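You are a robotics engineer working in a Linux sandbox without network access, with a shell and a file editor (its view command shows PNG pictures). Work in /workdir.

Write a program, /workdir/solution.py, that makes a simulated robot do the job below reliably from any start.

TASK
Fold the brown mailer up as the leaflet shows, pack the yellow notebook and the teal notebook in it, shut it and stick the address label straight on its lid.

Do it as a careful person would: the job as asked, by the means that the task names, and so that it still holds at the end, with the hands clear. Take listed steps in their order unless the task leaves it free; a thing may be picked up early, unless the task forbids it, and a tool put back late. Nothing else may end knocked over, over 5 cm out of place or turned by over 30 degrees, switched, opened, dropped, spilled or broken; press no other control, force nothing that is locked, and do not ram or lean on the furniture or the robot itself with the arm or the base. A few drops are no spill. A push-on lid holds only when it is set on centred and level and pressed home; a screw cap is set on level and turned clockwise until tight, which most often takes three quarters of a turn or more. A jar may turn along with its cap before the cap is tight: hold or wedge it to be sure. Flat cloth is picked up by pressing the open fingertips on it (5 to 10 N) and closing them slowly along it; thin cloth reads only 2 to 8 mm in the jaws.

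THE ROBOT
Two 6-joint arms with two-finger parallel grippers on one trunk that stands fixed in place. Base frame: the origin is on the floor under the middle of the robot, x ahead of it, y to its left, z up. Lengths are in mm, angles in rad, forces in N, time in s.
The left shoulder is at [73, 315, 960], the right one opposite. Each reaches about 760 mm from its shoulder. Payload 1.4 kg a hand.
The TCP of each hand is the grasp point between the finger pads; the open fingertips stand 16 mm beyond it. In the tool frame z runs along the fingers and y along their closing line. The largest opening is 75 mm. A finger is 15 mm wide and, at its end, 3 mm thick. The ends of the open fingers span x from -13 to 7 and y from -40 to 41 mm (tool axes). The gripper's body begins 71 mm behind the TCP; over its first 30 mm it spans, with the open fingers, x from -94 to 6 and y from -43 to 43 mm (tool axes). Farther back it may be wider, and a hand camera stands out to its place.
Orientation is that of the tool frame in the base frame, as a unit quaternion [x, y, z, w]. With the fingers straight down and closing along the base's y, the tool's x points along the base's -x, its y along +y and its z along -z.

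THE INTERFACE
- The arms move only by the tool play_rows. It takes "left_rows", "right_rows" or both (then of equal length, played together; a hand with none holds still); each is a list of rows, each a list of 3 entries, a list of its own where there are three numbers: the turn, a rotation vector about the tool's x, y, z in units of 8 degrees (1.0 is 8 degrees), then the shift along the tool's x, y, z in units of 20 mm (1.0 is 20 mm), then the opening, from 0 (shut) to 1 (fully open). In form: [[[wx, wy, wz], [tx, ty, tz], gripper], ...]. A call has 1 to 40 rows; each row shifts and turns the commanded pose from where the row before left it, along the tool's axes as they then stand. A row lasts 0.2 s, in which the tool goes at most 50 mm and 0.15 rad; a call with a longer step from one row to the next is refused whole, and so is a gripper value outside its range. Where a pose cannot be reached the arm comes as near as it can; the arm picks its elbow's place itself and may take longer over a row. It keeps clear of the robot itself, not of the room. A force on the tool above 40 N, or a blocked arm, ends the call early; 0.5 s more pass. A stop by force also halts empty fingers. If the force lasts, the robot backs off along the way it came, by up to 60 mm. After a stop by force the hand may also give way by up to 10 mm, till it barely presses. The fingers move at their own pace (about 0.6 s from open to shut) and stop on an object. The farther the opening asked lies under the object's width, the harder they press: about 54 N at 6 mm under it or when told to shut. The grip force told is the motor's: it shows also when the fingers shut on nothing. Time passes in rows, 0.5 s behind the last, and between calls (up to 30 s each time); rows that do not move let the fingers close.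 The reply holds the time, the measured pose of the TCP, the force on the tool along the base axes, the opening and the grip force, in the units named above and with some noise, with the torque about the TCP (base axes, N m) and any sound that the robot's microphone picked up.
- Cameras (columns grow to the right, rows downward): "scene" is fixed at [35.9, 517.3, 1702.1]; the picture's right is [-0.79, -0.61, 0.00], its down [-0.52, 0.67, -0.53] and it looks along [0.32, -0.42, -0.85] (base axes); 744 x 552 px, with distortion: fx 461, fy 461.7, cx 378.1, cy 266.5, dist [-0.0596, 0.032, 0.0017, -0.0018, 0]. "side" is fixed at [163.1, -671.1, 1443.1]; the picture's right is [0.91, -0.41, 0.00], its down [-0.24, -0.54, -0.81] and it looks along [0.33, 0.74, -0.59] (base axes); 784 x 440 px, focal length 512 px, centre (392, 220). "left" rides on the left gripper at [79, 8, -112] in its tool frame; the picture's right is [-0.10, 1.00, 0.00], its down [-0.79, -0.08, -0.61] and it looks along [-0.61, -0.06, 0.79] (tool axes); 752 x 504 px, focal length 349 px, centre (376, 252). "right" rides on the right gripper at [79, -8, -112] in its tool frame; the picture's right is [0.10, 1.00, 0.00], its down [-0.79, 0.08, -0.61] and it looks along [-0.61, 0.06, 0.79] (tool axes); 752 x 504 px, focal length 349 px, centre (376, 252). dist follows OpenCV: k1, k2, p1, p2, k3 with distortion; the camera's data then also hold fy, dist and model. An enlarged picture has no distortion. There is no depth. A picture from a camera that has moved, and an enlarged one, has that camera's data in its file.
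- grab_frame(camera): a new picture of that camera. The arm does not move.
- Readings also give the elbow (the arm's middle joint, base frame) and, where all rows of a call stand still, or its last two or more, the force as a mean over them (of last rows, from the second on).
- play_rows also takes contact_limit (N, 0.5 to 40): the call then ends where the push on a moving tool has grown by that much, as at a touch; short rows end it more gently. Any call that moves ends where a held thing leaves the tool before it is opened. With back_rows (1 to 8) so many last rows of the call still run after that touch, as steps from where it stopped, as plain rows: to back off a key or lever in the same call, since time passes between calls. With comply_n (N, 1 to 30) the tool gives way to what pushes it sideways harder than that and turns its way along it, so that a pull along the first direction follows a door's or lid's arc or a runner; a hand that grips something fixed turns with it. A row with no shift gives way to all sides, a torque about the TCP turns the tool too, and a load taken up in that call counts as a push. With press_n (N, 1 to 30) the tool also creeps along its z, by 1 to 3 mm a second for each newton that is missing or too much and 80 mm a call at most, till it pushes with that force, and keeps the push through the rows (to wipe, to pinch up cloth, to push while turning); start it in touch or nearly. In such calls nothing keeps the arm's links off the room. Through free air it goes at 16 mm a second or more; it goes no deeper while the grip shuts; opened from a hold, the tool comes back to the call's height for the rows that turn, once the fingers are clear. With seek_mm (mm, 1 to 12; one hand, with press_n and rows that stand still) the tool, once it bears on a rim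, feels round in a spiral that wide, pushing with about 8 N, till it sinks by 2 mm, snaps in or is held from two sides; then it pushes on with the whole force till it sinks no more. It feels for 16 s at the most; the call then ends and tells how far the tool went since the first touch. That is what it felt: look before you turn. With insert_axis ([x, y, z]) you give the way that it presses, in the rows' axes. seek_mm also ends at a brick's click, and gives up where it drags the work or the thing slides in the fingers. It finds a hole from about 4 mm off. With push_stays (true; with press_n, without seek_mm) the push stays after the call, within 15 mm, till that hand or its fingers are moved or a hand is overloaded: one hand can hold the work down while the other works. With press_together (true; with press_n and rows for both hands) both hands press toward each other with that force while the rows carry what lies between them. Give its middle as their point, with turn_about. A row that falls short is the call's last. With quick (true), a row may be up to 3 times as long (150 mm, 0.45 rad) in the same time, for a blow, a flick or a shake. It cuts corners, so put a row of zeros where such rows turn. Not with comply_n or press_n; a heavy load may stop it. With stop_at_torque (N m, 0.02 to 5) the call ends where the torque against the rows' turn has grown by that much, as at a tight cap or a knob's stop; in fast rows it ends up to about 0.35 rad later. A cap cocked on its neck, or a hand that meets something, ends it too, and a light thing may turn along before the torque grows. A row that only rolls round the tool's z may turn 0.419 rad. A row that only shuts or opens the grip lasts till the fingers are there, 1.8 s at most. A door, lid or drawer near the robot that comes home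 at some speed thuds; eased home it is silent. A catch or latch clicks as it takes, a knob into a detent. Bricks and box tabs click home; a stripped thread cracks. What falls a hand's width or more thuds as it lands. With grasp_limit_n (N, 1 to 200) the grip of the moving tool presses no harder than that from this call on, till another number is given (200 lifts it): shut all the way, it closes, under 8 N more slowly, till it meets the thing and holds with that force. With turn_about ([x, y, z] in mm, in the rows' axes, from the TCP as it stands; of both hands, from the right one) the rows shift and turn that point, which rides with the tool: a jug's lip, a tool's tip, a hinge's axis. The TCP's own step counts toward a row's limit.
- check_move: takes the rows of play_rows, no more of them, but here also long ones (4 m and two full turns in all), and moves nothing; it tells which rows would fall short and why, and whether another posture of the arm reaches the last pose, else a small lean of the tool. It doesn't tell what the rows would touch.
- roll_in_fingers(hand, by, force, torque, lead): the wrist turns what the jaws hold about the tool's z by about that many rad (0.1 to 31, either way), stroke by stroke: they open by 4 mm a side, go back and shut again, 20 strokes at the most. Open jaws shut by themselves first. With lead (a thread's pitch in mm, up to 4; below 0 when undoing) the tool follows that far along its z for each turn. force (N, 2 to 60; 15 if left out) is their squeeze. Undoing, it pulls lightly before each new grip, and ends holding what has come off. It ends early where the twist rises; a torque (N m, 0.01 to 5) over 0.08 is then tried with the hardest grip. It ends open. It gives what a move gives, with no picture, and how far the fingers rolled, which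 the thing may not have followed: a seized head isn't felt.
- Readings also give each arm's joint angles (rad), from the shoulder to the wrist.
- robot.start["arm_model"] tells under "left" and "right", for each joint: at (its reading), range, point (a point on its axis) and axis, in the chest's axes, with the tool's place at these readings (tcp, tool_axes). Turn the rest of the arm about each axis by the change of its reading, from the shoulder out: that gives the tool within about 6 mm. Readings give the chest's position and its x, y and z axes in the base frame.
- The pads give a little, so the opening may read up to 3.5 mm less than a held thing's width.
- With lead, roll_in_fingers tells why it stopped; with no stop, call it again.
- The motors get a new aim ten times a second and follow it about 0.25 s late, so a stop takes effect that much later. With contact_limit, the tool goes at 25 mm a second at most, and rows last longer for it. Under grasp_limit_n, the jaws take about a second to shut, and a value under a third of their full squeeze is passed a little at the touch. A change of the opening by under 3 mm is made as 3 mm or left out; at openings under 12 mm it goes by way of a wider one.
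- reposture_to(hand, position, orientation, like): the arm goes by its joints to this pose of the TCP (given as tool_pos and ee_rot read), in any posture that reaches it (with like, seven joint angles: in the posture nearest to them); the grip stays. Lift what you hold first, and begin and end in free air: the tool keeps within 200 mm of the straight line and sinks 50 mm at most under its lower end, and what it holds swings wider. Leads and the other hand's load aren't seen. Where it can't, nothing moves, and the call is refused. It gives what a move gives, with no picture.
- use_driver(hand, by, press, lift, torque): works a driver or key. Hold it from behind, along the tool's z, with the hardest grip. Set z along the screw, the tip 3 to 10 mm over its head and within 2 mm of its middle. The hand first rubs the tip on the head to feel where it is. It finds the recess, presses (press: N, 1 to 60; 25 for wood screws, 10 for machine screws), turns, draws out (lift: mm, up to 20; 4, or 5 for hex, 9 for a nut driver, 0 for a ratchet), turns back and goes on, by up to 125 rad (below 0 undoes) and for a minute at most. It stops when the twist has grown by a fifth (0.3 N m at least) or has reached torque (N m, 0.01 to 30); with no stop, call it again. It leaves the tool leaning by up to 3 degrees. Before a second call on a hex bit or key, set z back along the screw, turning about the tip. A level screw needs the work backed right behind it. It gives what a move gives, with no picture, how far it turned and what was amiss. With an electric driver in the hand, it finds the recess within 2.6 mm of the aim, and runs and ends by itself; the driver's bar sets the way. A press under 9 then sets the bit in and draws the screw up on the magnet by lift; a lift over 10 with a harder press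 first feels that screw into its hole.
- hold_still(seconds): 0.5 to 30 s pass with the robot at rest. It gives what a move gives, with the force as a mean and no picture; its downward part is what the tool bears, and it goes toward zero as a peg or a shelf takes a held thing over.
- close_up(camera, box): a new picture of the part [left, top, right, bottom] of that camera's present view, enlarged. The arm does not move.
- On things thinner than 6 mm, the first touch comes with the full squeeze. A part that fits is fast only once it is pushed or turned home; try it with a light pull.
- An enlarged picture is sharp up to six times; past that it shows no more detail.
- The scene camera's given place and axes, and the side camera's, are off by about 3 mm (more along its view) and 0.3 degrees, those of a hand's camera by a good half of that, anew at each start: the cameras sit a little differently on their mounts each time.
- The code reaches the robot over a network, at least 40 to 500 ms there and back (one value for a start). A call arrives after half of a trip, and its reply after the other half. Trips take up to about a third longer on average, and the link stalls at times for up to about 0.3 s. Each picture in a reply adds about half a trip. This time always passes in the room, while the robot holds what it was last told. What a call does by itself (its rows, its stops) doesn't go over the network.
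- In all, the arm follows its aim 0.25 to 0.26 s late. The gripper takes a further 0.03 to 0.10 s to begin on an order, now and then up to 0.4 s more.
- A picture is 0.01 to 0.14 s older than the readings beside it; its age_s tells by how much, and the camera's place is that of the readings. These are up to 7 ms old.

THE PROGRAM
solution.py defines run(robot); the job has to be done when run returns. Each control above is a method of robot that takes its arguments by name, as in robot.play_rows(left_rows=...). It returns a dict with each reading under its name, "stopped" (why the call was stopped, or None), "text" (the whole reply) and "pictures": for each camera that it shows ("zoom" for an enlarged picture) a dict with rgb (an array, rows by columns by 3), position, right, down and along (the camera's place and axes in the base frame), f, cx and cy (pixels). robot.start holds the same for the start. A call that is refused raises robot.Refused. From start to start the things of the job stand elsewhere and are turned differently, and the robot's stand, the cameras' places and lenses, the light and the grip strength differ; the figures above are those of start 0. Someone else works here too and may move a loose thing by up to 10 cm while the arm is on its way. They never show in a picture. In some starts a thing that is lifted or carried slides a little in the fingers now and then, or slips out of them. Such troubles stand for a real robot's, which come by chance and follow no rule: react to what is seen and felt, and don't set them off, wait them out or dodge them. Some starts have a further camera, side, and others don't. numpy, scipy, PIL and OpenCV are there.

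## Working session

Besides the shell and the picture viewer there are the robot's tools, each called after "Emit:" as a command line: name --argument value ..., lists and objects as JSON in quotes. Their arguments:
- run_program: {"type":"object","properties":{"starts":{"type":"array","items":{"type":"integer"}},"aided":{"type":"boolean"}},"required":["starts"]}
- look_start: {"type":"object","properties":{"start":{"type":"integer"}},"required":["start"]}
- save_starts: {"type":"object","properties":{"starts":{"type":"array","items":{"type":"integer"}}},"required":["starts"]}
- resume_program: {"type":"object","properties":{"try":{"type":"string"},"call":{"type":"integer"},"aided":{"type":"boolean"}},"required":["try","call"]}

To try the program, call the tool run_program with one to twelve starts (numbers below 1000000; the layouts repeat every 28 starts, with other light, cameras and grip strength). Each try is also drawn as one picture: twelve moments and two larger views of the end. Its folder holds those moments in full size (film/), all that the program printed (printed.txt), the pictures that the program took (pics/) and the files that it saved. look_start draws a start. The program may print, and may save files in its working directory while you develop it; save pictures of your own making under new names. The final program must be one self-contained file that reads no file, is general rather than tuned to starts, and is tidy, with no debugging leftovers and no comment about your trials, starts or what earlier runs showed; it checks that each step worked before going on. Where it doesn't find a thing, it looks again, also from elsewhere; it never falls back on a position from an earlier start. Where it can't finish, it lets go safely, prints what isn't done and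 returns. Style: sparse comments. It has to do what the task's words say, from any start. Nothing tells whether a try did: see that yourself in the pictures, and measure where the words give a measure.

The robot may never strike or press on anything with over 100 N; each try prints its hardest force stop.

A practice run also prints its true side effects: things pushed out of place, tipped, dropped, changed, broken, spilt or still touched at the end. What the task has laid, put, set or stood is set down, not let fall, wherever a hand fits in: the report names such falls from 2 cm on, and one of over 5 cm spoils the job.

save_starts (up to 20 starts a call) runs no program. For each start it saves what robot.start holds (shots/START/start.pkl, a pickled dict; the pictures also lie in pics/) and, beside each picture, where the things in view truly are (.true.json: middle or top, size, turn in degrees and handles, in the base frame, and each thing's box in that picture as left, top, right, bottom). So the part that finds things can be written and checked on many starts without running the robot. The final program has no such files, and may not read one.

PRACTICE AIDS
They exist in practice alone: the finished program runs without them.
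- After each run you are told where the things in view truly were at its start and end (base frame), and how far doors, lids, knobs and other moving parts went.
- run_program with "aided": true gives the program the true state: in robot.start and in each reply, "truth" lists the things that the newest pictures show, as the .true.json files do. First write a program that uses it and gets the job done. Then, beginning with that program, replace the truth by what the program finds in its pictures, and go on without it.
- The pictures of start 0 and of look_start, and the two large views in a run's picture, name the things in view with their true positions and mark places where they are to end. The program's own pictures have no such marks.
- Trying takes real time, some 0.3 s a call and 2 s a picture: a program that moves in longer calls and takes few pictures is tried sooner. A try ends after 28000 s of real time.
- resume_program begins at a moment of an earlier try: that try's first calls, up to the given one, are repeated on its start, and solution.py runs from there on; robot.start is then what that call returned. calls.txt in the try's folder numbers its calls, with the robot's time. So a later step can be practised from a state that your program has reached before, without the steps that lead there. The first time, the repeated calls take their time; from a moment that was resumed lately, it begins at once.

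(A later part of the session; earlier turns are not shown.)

```bash
cd /workdir && cat core.py model.py arm.py
```

```text
import numpy as np
import cv2
from scipy.spatial import ConvexHull
from scipy.spatial.transform import Rotation as Rot

np.set_printoptions(precision=1, suppress=True, linewidth=200)
HANDS = ('left', 'right')
X, Y, Z = np.eye(3)
TIP = np.array([0, 0, 16.])


def unit(v):
    v = np.asarray(v, float)
    return v / np.linalg.norm(v)


def rot(v):
    return cv2.Rodrigues(np.asarray(v, float))[0]


def rotvec(R):
    return Rot.from_matrix(R).as_rotvec()


def pose(R=None, p=None):
    T = np.eye(4)
    if R is not None:
        T[:3, :3] = R
    if p is not None:
        T[:3, 3] = p
    return T


def inv(T):
    return pose(T[:3, :3].T, -T[:3, :3].T @ T[:3, 3])


def apply(T, P):
    return np.asarray(P, float) @ T[:3, :3].T + T[:3, 3]


def hinge(point, axis, angle):
    R = rot(np.asarray(axis, float) * angle)
    return pose(R, point - R @ point)


def aim(z, x):
    """Tool orientation with the fingers along z and the camera side toward x."""
    z = unit(z)
    x = unit(x - np.dot(x, z) * z)
    return np.column_stack([x, np.cross(z, x), z])


def blend(A, B, s):
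    return pose(A[:3, :3] @ rot(s * rotvec(A[:3, :3].T @ B[:3, :3])), A[:3, 3] + s * (B[:3, 3] - A[:3, 3]))


def wrap(a):
    return (a + np.pi) % (2 * np.pi) - np.pi


class Chain:
    """Kinematics of one arm; joint vectors have six entries."""
    REST = np.array([0, 0, np.pi / 2, np.pi / 2, np.pi / 2, 0])
    LO = np.array([-2.583, -1.536, 0.035, -1.536, 0.035, -2.059])
    HI = np.array([3.019, 2.059, 3.054, 1.536, 3.107, 2.059])

    def __init__(self, hand):
        s = self.s = 1 if hand == 'left' else -1
        self.base = np.array([60., 300 * s, 960])
        self.points = self.base + np.array([[0, 0, 0], [20, 0, 0], [20, 0, 264], [265, 0, 324], [265, 0, 250], [265, 0, 250.]])
        self.axes = np.array([-s * Z, Y, Y, Y, s * X, s * Z])
        self.tool = pose(np.diag([-1., 1, -1]), self.base + [221, 0, 83.7])

    def links(self, q):
        T, out = np.eye(4), []
        for p, a, d in zip(self.points, self.axes, q - self.REST):
            T = T @ hinge(p, a, d)
            out.append(T)
        return out

    def fk(self, q):
        return self.links(q)[-1] @ self.tool

    def ik(self, T):
        x, z = T[:3, 0], T[:3, 2]
        w = T[:3, 3] - 166.3 * z - 44 * x - self.base
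        az = np.arctan2(w[1], w[0])
        e, n = np.array([np.cos(az), np.sin(az), 0]), np.array([-np.sin(az), np.cos(az), 0])
        pitch = np.arctan2(-z @ e, -z[2])
        side = np.arcsin(np.clip(z @ n, -1, 1))
        r, h = w @ e + 74 * np.sin(pitch) - 20, w[2] + 74 * np.cos(pitch)
        a, b, d = 264., np.hypot(245, 60), np.hypot(r, h)
        bend = np.arccos(np.clip((d * d - a * a - b * b) / (2 * a * b), -1, 1))
        q2 = np.arctan2(r, h) - np.arctan2(b * np.sin(bend), a + b * np.cos(bend))
        q3 = bend + np.arctan2(60, 245)
        q = np.array([-self.s * az, q2, q3, wrap(pitch + np.pi - q2 - q3), np.pi / 2 + self.s * side, 0])
        R = self.fk(q)[:3, :3]
        q[5] = -self.s * np.arctan2(x @ R[:, 1], x @ R[:, 0])
        return q, d - (a + b)

    def margin(self, T):
        """Least distance to a joint's end in rad; negative where the pose is out of reach."""
        q, over = self.ik(T)
        return min(np.min(q - self.LO), np.min(self.HI - q), -over / 100)


def _mirror(pts):
    return [(-x, y) for x, y in pts[::-1]]


def _panels():
    """name: (parent, a point of the crease, its axis, outline), in the flat blank's frame; z = 0 is mid card."""
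    arc = [(82.5 - 22 + 22 * np.cos(a), 253 + 22 * np.sin(a)) for a in np.linspace(0, np.pi / 2, 5)]
    notch = [(11 * np.cos(a), -110.5 + 11 * np.sin(a)) for a in np.linspace(np.pi, 0, 7)]
    P = {'floor': (None, None, None, [(-98.2, -62.5), (98.2, -62.5), (98.2, 62.5), (-98.2, 62.5)]),
         'front': ('floor', (0, -62.5), -X, [(-95, -110.5)] + notch + [(95, -110.5), (95, -62.5), (-95, -62.5)]),
         'back': ('floor', (0, 62.5), X, [(-95, 62.5), (95, 62.5), (95, 110.5), (-95, 110.5)]),
         'lid': ('back', (0, 110.5), X, [(-87.3, 110.5), (87.3, 110.5), (87.3, 232), (-87.3, 232)]),
         'tuck': ('lid', (0, 232), X, [(-82.5, 232), (82.5, 232)] + arc + _mirror(arc))}
    ear = [(95, 65.7), (149.5, 65.7), (153.5, 69.7), (153.5, 93), (128.5, 106.5), (95, 109)]
    side = {'fear': ('front', 95, [(x, -y) for x, y in ear[::-1]]),
            'bear': ('back', 95, ear),
            'outer': ('floor', 98.2, [(98.2, -64), (146.2, -64), (146.2, 64), (98.2, 64)]),
            'top': ('outer', 146.2, [(146.2, -60), (153, -60), (153, 60), (146.2, 60)]),
            'inner': ('top', 153, [(153, -59.7), (199.2, -57), (199.2, 57), (153, 59.7)]),
            'wing': ('lid', 87.3, [(87.3, 113), (94, 114.5), (101, 119.5), (110, 131), (119, 146.5), (126.4, 165),
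                                   (126.4, 212), (87.3, 225.5)])}
    for s, tag in ((1, 'R'), (-1, 'L')):
        for name, (parent, x, pts) in side.items():
            P[name + tag] = (parent + tag if parent in side else parent, (s * x, 0), -s * Y, pts if s > 0 else _mirror(pts))
    return {k: (a, b and np.array([*b, 0.]), c, np.array([(x, y, 0.) for x, y in d])) for k, (a, b, c, d) in P.items()}


PANELS = _panels()


def panel_poses(B, angles):
    out = {}
    for name, (parent, point, axis, _) in PANELS.items():
        out[name] = B if parent is None else out[parent] @ hinge(point, axis, np.radians(angles.get(name, 0)))
    return out


class Arm(Chain):
    """An arm with a model of how its true pose differs from its readings."""
    MASS = np.array([0, 1.47, 0.98, 0.47, 0.4, 0.65])
    CENTRES = np.array([[0, 0, 0], [20, 0, 132], [142, 0, 318], [285, 0, 270], [265, 0, 240], [262, 0, 175.]])
    FLEX = np.radians([0, 0.07, 0.08, 0.38, 0.9, 0])
    PLAY = np.radians([0.135, 0.02, 0, 0, 0, 0.035])
    STIFF = np.array([80, 80, 80, 10, 10, 10.])
    DRAG = np.radians([0.17, 0.35, 0.25, 0.15, 0.2, 0.22])
    tip, strength = TIP, 0.826  #DEV
    SIGMA = np.r_[np.radians([1.2, 1, 1, 2.5, 2.5, 2.5, 1.2, 1.2, 0.01]), 6, 6, 4, np.radians([0.15] * 3), 2, 2, 2]

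    def __init__(self, hand, reading):
        super().__init__(hand)
        self.hand = hand
        self.errors = np.zeros(18)
        self.way = np.zeros(6)
        self.q, self.strength = None, 1.0
        self.update(reading)
        self.cmd, self.grip, self.push, self.lead = self.read.copy(), 1.0, np.zeros(3), np.zeros(6)
        self.goal, self.load, self.tip = None, [], TIP
        s = self.s
        self.mount = pose(aim([-0.6087, -0.0609 * s, 0.7911], [-0.0995 * s, 0.995, 0]), [79.1, 7.9 * s, -112.5])

    def update(self, reading):
        h = self.hand
        q = np.delete(reading[h + '_joint angles'], 2)
        self.read = self.fk(q)
        self.width, self.force = reading[h + '_gripper_width'], np.array(reading[h + '_wrist_force'])
        if self.width < 1 and reading[h + '_grasp_force'] > 30:
            self.strength = reading[h + '_grasp_force'] / 54
        if self.q is not None:
            self.way = np.clip(self.way + (q - self.q) / 0.003, -1, 1)
        self.q = q

    def sag(self, q):
        links = np.array(self.links(q))
        R, t = links[:, :3, :3], links[:, :3, 3]
        at = np.einsum('nij,nj->ni', R, self.points) + t
        centres = np.einsum('nij,nj->ni', R, self.base + self.CENTRES) + t
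        mass = np.cumsum(self.MASS[::-1])[::-1]
        moment = np.cumsum((centres * self.MASS[:, None])[::-1], 0)[::-1] - mass[:, None] * at
        return self.FLEX * 9.81e-3 * (np.cross(moment, -Z) * np.einsum('nij,nj->ni', R, self.axes)).sum(1)

    def stand(self, errors):
        return nudge(pose(None, self.base), errors[6:12]) @ pose(None, -self.base)

    def loaded(self):
        return self.q + self.sag(self.q) - self.PLAY * self.way

    def true(self, q=None, errors=None):
        """The tool's true pose for loaded joint angles (the present ones if none are given)."""
        e = self.errors if errors is None else errors
        return self.stand(e) @ self.fk((self.loaded() if q is None else q) + e[:6])

    def bent(self):
        """The tool's true pose while it bears on something."""
        return self.true(self.loaded() - self.FLEX * self.STIFF * (self.ik(self.cmd)[0] - self.q - self.DRAG * self.way))

    def camera(self, q=None, errors=None):
        return nudge(self.true(q, errors) @ self.mount, (self.errors if errors is None else errors)[12:])

    def joints_for(self, T):
        q = self.ik(inv(self.stand(self.errors)) @ T)[0] - self.errors[:6]
        return q - self.sag(q)

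    def command(self, q, push, lead):
        """The pose to command so that the joints come to q while the fingertips push with a force."""
        q = q + self.DRAG * lead
        if push.any():
            links = self.links(q)
            tip = apply(links[-1] @ self.tool, self.tip)
            torque = [np.cross(T[:3, :3] @ a, tip - apply(T, p)) @ push / 1000 for T, a, p in zip(links, self.axes, self.points)]
            q = q + (1 / self.STIFF + self.FLEX) * torque
        return self.fk(q)

    def slack(self, T):
        T = inv(self.stand(self.errors)) @ T
        q, over = self.ik(T)
        q = q - self.errors[:6]
        return min(np.min(q - self.LO), np.min(self.HI - q), q[2] - 0.55, -over / 100 + 0.5)


class Rig:
    """Moves both arms along paths of true poses."""

    def __init__(self, robot):
        self.robot, self.reply = robot, robot.start
        self.arms = {h: Arm(h, robot.start) for h in HANDS}

    def __getitem__(self, hand):
        return self.arms[hand]

    def send(self, aims, **options):
        """aims: per hand, one (commanded pose, opening) for each row."""
        n = len(next(iter(aims.values())))
        for i in range(0, n, 40):
            rows = {}
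            for h, seq in aims.items():
                arm, rows[h + '_rows'] = self[h], []
                for T, g in seq[i:i + 40]:
                    D = inv(arm.cmd) @ T
                    rows[h + '_rows'].append([(rotvec(D[:3, :3]) / np.radians(8)).tolist(), (D[:3, 3] / 20).tolist(), float(g)])
                    arm.cmd, arm.grip = T, g
            self.take(self.robot.play_rows(**rows, **options))
            if self.reply['stopped']:
                for arm in self.arms.values():
                    arm.cmd, arm.goal, arm.push = arm.read.copy(), None, np.zeros(3)
                return False
        return True

    def take(self, reply):
        self.reply = reply
        for arm in self.arms.values():
            arm.update(reply)

    def drive(self, plans, rest=0, **options):
        """plans: per hand, one (joint angles, opening, push) for each row."""
        aims = {}
        for h, plan in plans.items():
            arm, aims[h] = self[h], []
            before = arm.q
            for q, opening, push in plan:
                arm.lead = np.clip(arm.lead + (q - before) / 0.003, -1, 1)
                aims[h].append((arm.command(q, push, arm.lead), opening))
                before, arm.push = q, push
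            aims[h] += aims[h][-1:] * rest
        return self.send(aims, **options)

    def follow(self, paths, step=12.0, turn=0.1, rest=0, **options):
        """paths: per hand, equally many stations (true pose[, opening[, push]]); the way between them is straight."""
        now = {h: (self[h].true() if self[h].goal is None else self[h].goal, self[h].grip, self[h].push) for h in paths}
        plans = {h: [] for h in paths}
        for stations in zip(*paths.values()):
            goal = {}
            for h, s in zip(paths, stations):
                s = (s if isinstance(s, tuple) else (s,)) + (None, None)
                goal[h] = tuple(old if new is None else np.asarray(new, float) for old, new in zip(now[h], s))
            n = 1
            for h in paths:
                D = inv(now[h][0]) @ goal[h][0]
                n = max(n, np.linalg.norm(D[:3, 3]) / step, np.linalg.norm(rotvec(D[:3, :3])) / turn,
                        np.linalg.norm((goal[h][2] - now[h][2]) / [1.4, 1.4, 3.5]))
            n = int(np.ceil(n - 1e-3))
            for h in paths:
                (A, ga, fa), (B, gb, fb) = now[h], goal[h]
                plans[h] += [(self[h].joints_for(blend(A, B, s)), ga + (gb - ga) * s, fa + (fb - fa) * s) for s in np.arange(1, n + 1) / n]
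            now = goal
        for h in paths:
            self[h].goal = now[h][0]
        return self.drive(plans, rest, **options)

    def go(self, hand, *stations, **options):
        return self.follow({hand: stations}, **options)

    def swing(self, goals, rest=0):
        """Through free air by the joints; goals: per hand, (true pose, opening)."""
        ends = {h: (self[h].ik(self[h].cmd)[0], self[h].joints_for(T)) for h, (T, _) in goals.items()}
        n = 1
        for h, (a, b) in ends.items():
            self[h].goal = goals[h][0]
            way = [self[h].fk(a + (b - a) * s) for s in np.linspace(0, 1, 9)]
            for A, B in zip(way, way[1:]):
                D = inv(A) @ B
                n = max(n, int(np.ceil(8 * max(np.linalg.norm(D[:3, 3]) / 34, np.linalg.norm(rotvec(D[:3, :3])) / 0.125))))
        return self.drive({h: [(a + (b - a) * k / n, goals[h][1], np.zeros(3)) for k in range(1, n + 1)] for h, (a, b) in ends.items()}, rest)

    def jaws(self, hand, opening, **options):
        return self.send({hand: [(self[hand].cmd, opening)]}, **options)
```

```bash
cd /workdir && cat job.py dev.py st.py
```

```text
def at(R, p, tip=TIP):
    """The tool pose with orientation R that has a point of the tool at p."""
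    return pose(R, np.asarray(p, float) - R @ np.asarray(tip, float))


def up(height):
    return pose(None, height * Z)


def tool(toward, lean, camera):
    """Fingers leaning from straight down toward a bearing, the camera at another bearing (degrees)."""
    a, t, c = np.radians([toward, lean, camera])
    return rot(t * np.array([np.sin(a), -np.cos(a), 0])) @ aim(-Z, [np.cos(c), np.sin(c), 0])


def standing(R, p, opening=0.0, tip=TIP):
    """Like at, with the lowest point of the fingers at the height of p."""
    T = at(R, p, tip)
    return up(p[2] - lowest([(f, T @ pose(None, [0, s * 37.5 * opening, 0])) for s in (1, -1) for f in FINGERS[s]])) @ T


def station(frame, T, opening=0.0, push=0 * Z):
    """A tool pose and its push, given in a frame that may be a mirror image."""
    return frame @ T @ np.diag([1, np.sign(np.linalg.det(frame)), 1, 1]), opening, frame[:3, :3] @ push


FRONT, BACK, SIDE = pose(rot(Z * np.pi), -62.5 * Y), pose(None, 62.5 * Y), pose(rot(-Z * np.pi / 2), 98.2 * X)


def radial(angle):
    """Along a flap folded by an angle about the x axis, and square to it in the way it folds."""
    c, s = np.cos(np.radians(angle)), np.sin(np.radians(angle))
    return np.array([0, c, s]), np.array([0, -s, c])


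def bearing(angle, inward, forward):
    along, square = radial(angle)
    return forward * square - inward * along


def pusher(angle, length, depth, lean, camera=0, x=0.0, slant=0.0):
    """Shut fingers behind such a flap, reaching in under its edge by depth."""
    along, square = radial(angle)
    gape = np.radians(max(0, 83 - lean - angle))
    p = x * X + (length - depth * np.cos(gape)) * along - (1.5 + depth * np.sin(gape)) * square
    R = rot(-X * np.radians(lean)) @ tool(180, slant, camera)
    T = at(R, p, [0, -2.5 * np.sign(R[1, 1]), 16])
    return up(max(0, -1.5 - lowest([(FINGERS[s][0], T) for s in (1, -1)]))) @ T


class Job:
    side = 1  #DEV
    def __init__(self, robot):
        self.rig = Mover(robot)
        self.eyes = Eyes(self.rig)
        self.side = 1
        self.B, self.angles = None, dict.fromkeys(list(PANELS)[1:], 0.0)

    def update(self):
        self.rig.things['mailer'] = card_solids(self.B, self.angles)

    def calibrate(self):
        self.B, views = self.eyes.calibrate()
        self.update()

    def look(self):
        self.fake_look()

    def put(self, hand, T, opening, force, height=30):
        self.rig.travel(hand, up(height) @ T, opening)
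        self.rig.go(hand, (up(4) @ T, opening, 0 * Z), (T, opening, -force * Z), step=10)

    def lift(self, *hands, height=35):
        now = {h: self.rig[h].true() for h in hands}
        self.rig.follow({h: [(T, None, 0 * Z), up(height) @ T] for h, T in now.items()}, step=15)

    def drag(self, way, force):
        """Slides the mailer along as much of a way (poses of its floor) as one stroke allows."""
        rig, options = self.rig, []
        for hand in HANDS:
            for x, y, camera in np.ndindex(3, 6, 12):
                T = standing(tool(0, 0, 30 * camera), [50 * x - 50, 40 * y - 30, 1.5], 1.0)
                slack = []
                for B in way:
                    slack.append(min(rig[hand].slack(B @ T), ((B @ T)[0, 3] - self.edge - 45) / 100))
                    if slack[-1] < 0.1:
                        break
                n = int(np.sum(np.array(slack) >= 0.1))
                if n > 1:
                    options.append((n + min(*slack[:n], 0.4) - np.hypot(50 * x - 50, 40 * y - 80) / 400, n, hand, T))
        for _, n, hand, T in sorted(options, key=lambda o: -o[0]):
            around = rig.around(hand, ['mailer'])
            if all(rig.room(hand, rig[hand].joints_for(up(1) @ B @ T), 1, around) > 3 for B in way[:n]):
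                break
        else:
            raise Stuck('no hand reaches the mailer')
        self.put(hand, way[0] @ T, 1, force)
        stations = []
        for A, B in zip(way, way[1:n]):
            move = (B @ T - A @ T)[:3, 3]
            turn = 37 * abs(wrap(yaw_of(B) - yaw_of(A)))
            stations.append((B @ T, 1, force * (0.45 * move / np.hypot(np.linalg.norm(move), turn) - Z)))
        rig.go(hand, *stations, step=16, turn=0.12, rest=1)
        self.note('dragged', hand)  #DEV
        self.lift(hand)
        self.B = way[n - 1]
        self.update()
        return hand

    def move_to(self, x, y, yaw, force=10):
        self.edge = 270
        goal = flat_pose(x, y, np.radians(yaw))
        self.rig.park(self.drag([blend(self.B, goal, s) for s in np.linspace(0, 1, 8)], force))
        self.look()

    def frame(self, side):
        return self.B @ np.diag([side, 1., 1, 1])

    def hold(self, hand, frame, mates, best, spread, push):
        """Presses shut fingers on the card, clear of the other arm's coming postures."""
        card = self.rig.things['mailer'][1:]
        way = lambda x, y, *turn: station(frame, standing(tool(*turn), [x, y, 1.5]), 0, push)
        found = way(*self.rig.choose(hand, lambda *x: [(way(*x), mate, []) for mate in mates], best, spread))
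        self.put(hand, found[0], 0, -push[2])
        self.rig.go(hand, found)

    def sweep(self, hand, frame, way, angle, end, force, most, step=16):
        """Pushes a flap round its crease; way(angle, force) is the station there. Returns the angle and force reached."""
        arm = self.rig[hand]
        for _ in range(int((end - angle) / step) + 5):
            target = min(angle + step, end)
            if not self.rig.go(hand, way(target, force), step=7):
                break
            goal, tip = (apply(inv(frame) @ T, TIP) for T in (arm.goal, arm.bent()))
            lag = np.degrees(wrap(np.arctan2(goal[2], goal[1]) - np.arctan2(tip[2], tip[1])))
            self.note(f'sweep {target:.0f} lag {lag:.0f} rho {np.hypot(*tip[1:]):.0f}/{np.hypot(*goal[1:]):.0f} R {force:.1f}')  #DEV
            angle, force = target - lag, np.clip(force + 0.002 * lag * np.hypot(*goal[1:]), 0, most)
            if target == end and lag < 3:
                break
        return angle, force

    def pry_front(self):
        """One finger stands on the floor while the other squeezes the wall's edge and tips it up."""
        rig, hand, frame = self.rig, HANDS[self.side > 0], self.frame(self.side)
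        way = lambda x, tilt, width=60, force=24: station(frame, at(tool(-90, tilt, 0), [x, 0.5 * width - 77, 1.5], TIP - width / 2 * Y), width / 75, -force * Z)
        x, top = rig.choose(hand, lambda x, top: [(way(x, tilt), rig.bodies(other(hand)), []) for tilt in (0, top)], [55, 28], [25, 4])
        rig.travel(hand, up(25) @ way(x, -3, 75)[0], 1)
        for attempt in range(4):
            rig[hand].tip = TIP - 22 * self.side * Y
            rig.go(hand, (up(4) @ way(x, -3, 75)[0], 1, 0 * Z), way(x, -3, 75), step=10)
            rig.jaws(hand, 0.7, grasp_limit_n=18.5 / rig[hand].strength)
            self.note('shut', hand); print(rig.reply[hand + '_grasp_force'])  #DEV
            rig[hand].tip = TIP - 45 * self.side * Y
            rig.go(hand, (way(x, top, 66)[0], 0.7), turn=0.05)
            held = rig[hand].width > 56
            self.note('pried', hand); print(rig.reply[hand + '_grasp_force'])  #DEV
            rig.go(hand, way(x, top, 75, 0), up(18) @ way(x, top, 75)[0], up(18) @ way(x, -3, 75)[0], grasp_limit_n=200)
            self.note('off')  #DEV
            if held and attempt:
                break
        rig[hand].tip = TIP
        self.lift(hand)

    def fold_front(self):
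        rig, hand, frame = self.rig, HANDS[self.side < 0], self.frame(self.side) @ FRONT
        start = self.angles['front']
        depth = np.clip(48 * np.sin(np.radians(start)) - 3, 4, 12)

        def way(angle, force, inward=None, away=0 * Z):
            T = pusher(angle, 48, np.interp(angle, [60, 90], [depth, 10]), np.interp(angle, [20, 140], [18, 30]), 0, 40, 20)
            return station(frame, pose(None, away) @ T, 0, bearing(angle, np.interp(angle, [25, 60], [5, 0]) if inward is None else inward, force))

        mates = [rig.bodies(hand, way(angle, 7)) for angle in (168, 20, 50, 90, 130)]
        self.hold(other(hand), self.frame(self.side), mates, [-25, 15, 200, 20, -45], [10, 12, 90, 20, 70], np.array([0, -4.5, -27]))
        rig.travel(hand, way(start, 0, 0, [0, 12, 20])[0], 0)
        rig.go(hand, way(start, 0, 0, [0, 12, 0]), way(start, 0), step=5)
        self.note('touch', hand, other(hand))  #DEV
        self.sweep(hand, frame, way, start, 168, 6, 12)
        rig.go(hand, way(140, 2), way(110, 0), way(70, 0), way(70, 0, 0, [0, 15, 40]), step=15)
        self.lift(other(hand), height=60)
        self.look()


import pickle, time, io, base64, zlib, traceback
_out=[]
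def print(*a): _out.append(' '.join(str(x) for x in a))
class Log:
    def __init__(s,robot):
        s.r=robot; s.start=robot.start; s.Refused=robot.Refused; s.n=0; s.truth={}; s.fresh=set(); s.log=[('start',{},s.strip(robot.start))]
    def strip(s,r):
        s.fresh={t['name'] for t in r.get('truth',[])}
        for t in r.get('truth',[]): s.truth[t['name']]=t
        d={k:v for k,v in r.items() if k!='pictures'}
        d['pictures']={c:{k:v for k,v in p.items() if k!='rgb'} for c,p in r.get('pictures',{}).items()}
        return d
    def __getattr__(s,n):
        f=getattr(s.r,n)
        def g(**k):
            r=f(**k); s.n+=1
            for l in r.get('text','').split('\n'):
                if 'out of reach' in l or 'sound' in l or 'stopped' in l or 'heard' in l: print(f'  [{s.n}]',l[:12],'..',l[-110:])
            s.log.append((n,k,s.strip(r))); return r
        return g
def freeze(obj):
    class P(pickle.Pickler):
        def persistent_id(s,o):
            if isinstance(o,Log): return 'robot'
            if isinstance(o,type) and globals().get(o.__name__) is o and o is not Rot: return 'c'+o.__name__
            if isinstance(o,np.ndarray) and o.size>150000: return 'big'
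    b=io.BytesIO(); P(b,4).dump(obj); return zlib.compress(b.getvalue())
def thaw(data,robot):
    class U(pickle.Unpickler):
        def persistent_load(s,p): return robot if p=='robot' else None if p=='big' else globals()[p[1:]]
    return U(io.BytesIO(zlib.decompress(data))).load()
SHORT={'front wall':'front','back wall':'back','lid':'lid','tuck flap':'tuck'}
for _s,_t in (('right','R'),('left','L')):
    SHORT.update({_s+' '+a:b+_t for a,b in (('front ear','fear'),('back ear','bear'),('outer wall','outer'),('wall top','top'),('inner wall','inner'),('lid wing','wing'))})
def true_state(truth,fresh=None):
    m=truth['brown mailer']; A={}; P=[[0,0,0]]; Q=[m['centre']]
    for k,t in truth.items():
        if k[13:] in SHORT: A[SHORT[k[13:]]]=t['now']
    for k,t in truth.items():
        n=SHORT.get(k[13:])
        if n and PANELS[n][0]=='floor' and (fresh is None or k in fresh): P.append(PANELS[n][1]); Q.append(t['pivot'])
    P,Q=np.array(P,float),np.array(Q,float); y0=np.radians(m['yaw'])
    x,_=solve(lambda x:(apply(flat_pose(*x),P)-Q)[:,:2].ravel(),[*m['centre'][:2],y0],[.1,.1,.001],(np.r_[m['centre'][:2],y0],[9,9,.015]),scale=1)
    return flat_pose(*x),A
def felt(a):
    links=a.links(a.q); tip=apply(links[-1]@a.tool,TIP)
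    J=np.array([np.cross(T[:3,:3]@ax,tip-apply(T,p))/1000 for T,ax,p in zip(links,a.axes,a.points)])
    tau=a.STIFF*(a.ik(a.cmd)[0]-a.q-a.DRAG*a.way); w=1/(a.STIFF*a.DRAG)
    return np.linalg.lstsq(J*w[:,None],tau*w,rcond=None)[0]
class Dev(Job):
    G=np.eye(4); nshot=0
    def note(s,tag,*hands):
        r=s.rig.robot; rep=s.rig.reply; t=f"{tag} #{r.n} t={rep['t']:.0f}"
        if 'brown mailer' in r.truth:
            B,A=true_state(r.truth,r.fresh); B=s.G@B; m=r.truth['brown mailer']
            t+=f" B=({B[0,3]:.1f},{B[1,3]:.1f},{np.degrees(yaw_of(B)):.1f}"+(f" z{m['centre'][2]:.0f} t{m['tilt']}" if m['tilt'] or m['centre'][2]>762 else '')+") "
            old=s.__dict__.setdefault('said',{})
            t+=' '.join(f'{k}={v:.0f}' for k,v in A.items() if abs(v-old.get(k,0))>.9); old.update({k:v for k,v in A.items() if abs(v-old.get(k,0))>.9})
        for h in hands:
            a=s.rig[h]; R=s.B[:3,:3]
            e=(apply(a.true(),TIP)-apply(a.goal,TIP))@R if a.goal is not None else None
            t+=f" |{h[0]} e={e} F={felt(a)@R} w={a.width:.0f}"
        print(t)
    def now(s):
        r=s.rig.robot
        if 'Fake' not in str(type(r.r)):
            B,A=true_state(r.truth,r.fresh); s.B=s.G@B; s.angles.update(A); s.update()
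        return s.angles
    def snap(s,p=(0,30,30),size=260,cams=('scene','side')):
        for c in cams:
            if c in s.eyes.fixed or c in HANDS: s.eyes.shoot(c,apply(s.B,p),size)
    def fake_look(s):
        s.snap(size=330); r=s.rig.robot
        B,A=true_state(r.truth,r.fresh); s.B=s.G@B; s.angles.update(A); s.update()
    def fake_survey(s):
        r=s.rig.robot; s.snap(size=600); T=r.truth; s.G=s.B@inv(true_state(T)[0])
        f=lambda t:s.G@pose(rot(Z*np.radians(t['yaw'])),t['centre'])
        if 'sample holder' in T: s.rig.things['holder']=[(block((-52,52),(-60,60),(-16,17)),f(T['sample holder'])),(block((-35,35),(-73,73),(-8,86)),f(T['sample holder']))]
        if 'address label' in T: s.rig.things['feeder']=[(block((-60,60),(-45,100),(-75,1)),f(T['address label']))]
        s.update()
_shoot=Eyes.shoot
def shoot(eyes,camera,*a,**k):
    v=_shoot(eyes,camera,*a,**k); r=eyes.robot
    SHOTS.append(dict(n=r.n,camera=camera,T=v.T,gain=v.gain,q={h:(eyes.rig[h].q,eyes.rig[h].width,eyes.rig[h].errors) for h in HANDS},truth=dict(r.truth),fresh=r.fresh))
    return v
SHOTS=[]; Eyes.shoot=shoot
def run(robot):
    robot=Log(robot); job=None
    try:
        if STATE:
            job,robot.n,robot.truth,done=thaw(base64.b64decode(STATE),robot); job.rig.take(robot.start); robot.strip(robot.start)
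        else: job,done=Dev(robot),[]
        for step in STEPS[STEPS.index(done[-1])+1 if done else 0:]:
            print('==',step); t=time.time(); eval('job.'+step+('' if '(' in step else '()')); done.append(step)
            job.rig.take(robot.hold_still(seconds=.5)); job.note(f'done {time.time()-t:.0f}s')
            open(f'ck_{len(done)}_{robot.n}.pkl','wb').write(freeze((job,robot.n,robot.truth,done)))
    except Exception: print(traceback.format_exc()[-900:])
    finally:
        pickle.dump(robot.log,open('log.pkl','wb')); pickle.dump((SHOTS,job and job.G),open('shots.pkl','wb')); open('notes.txt','w').write('\n'.join(_out)+'\n')
STEPS=['calibrate','fake_survey','pry_front','look','fold_front']
FAKE=[{'front':15},{'front':88}]
```

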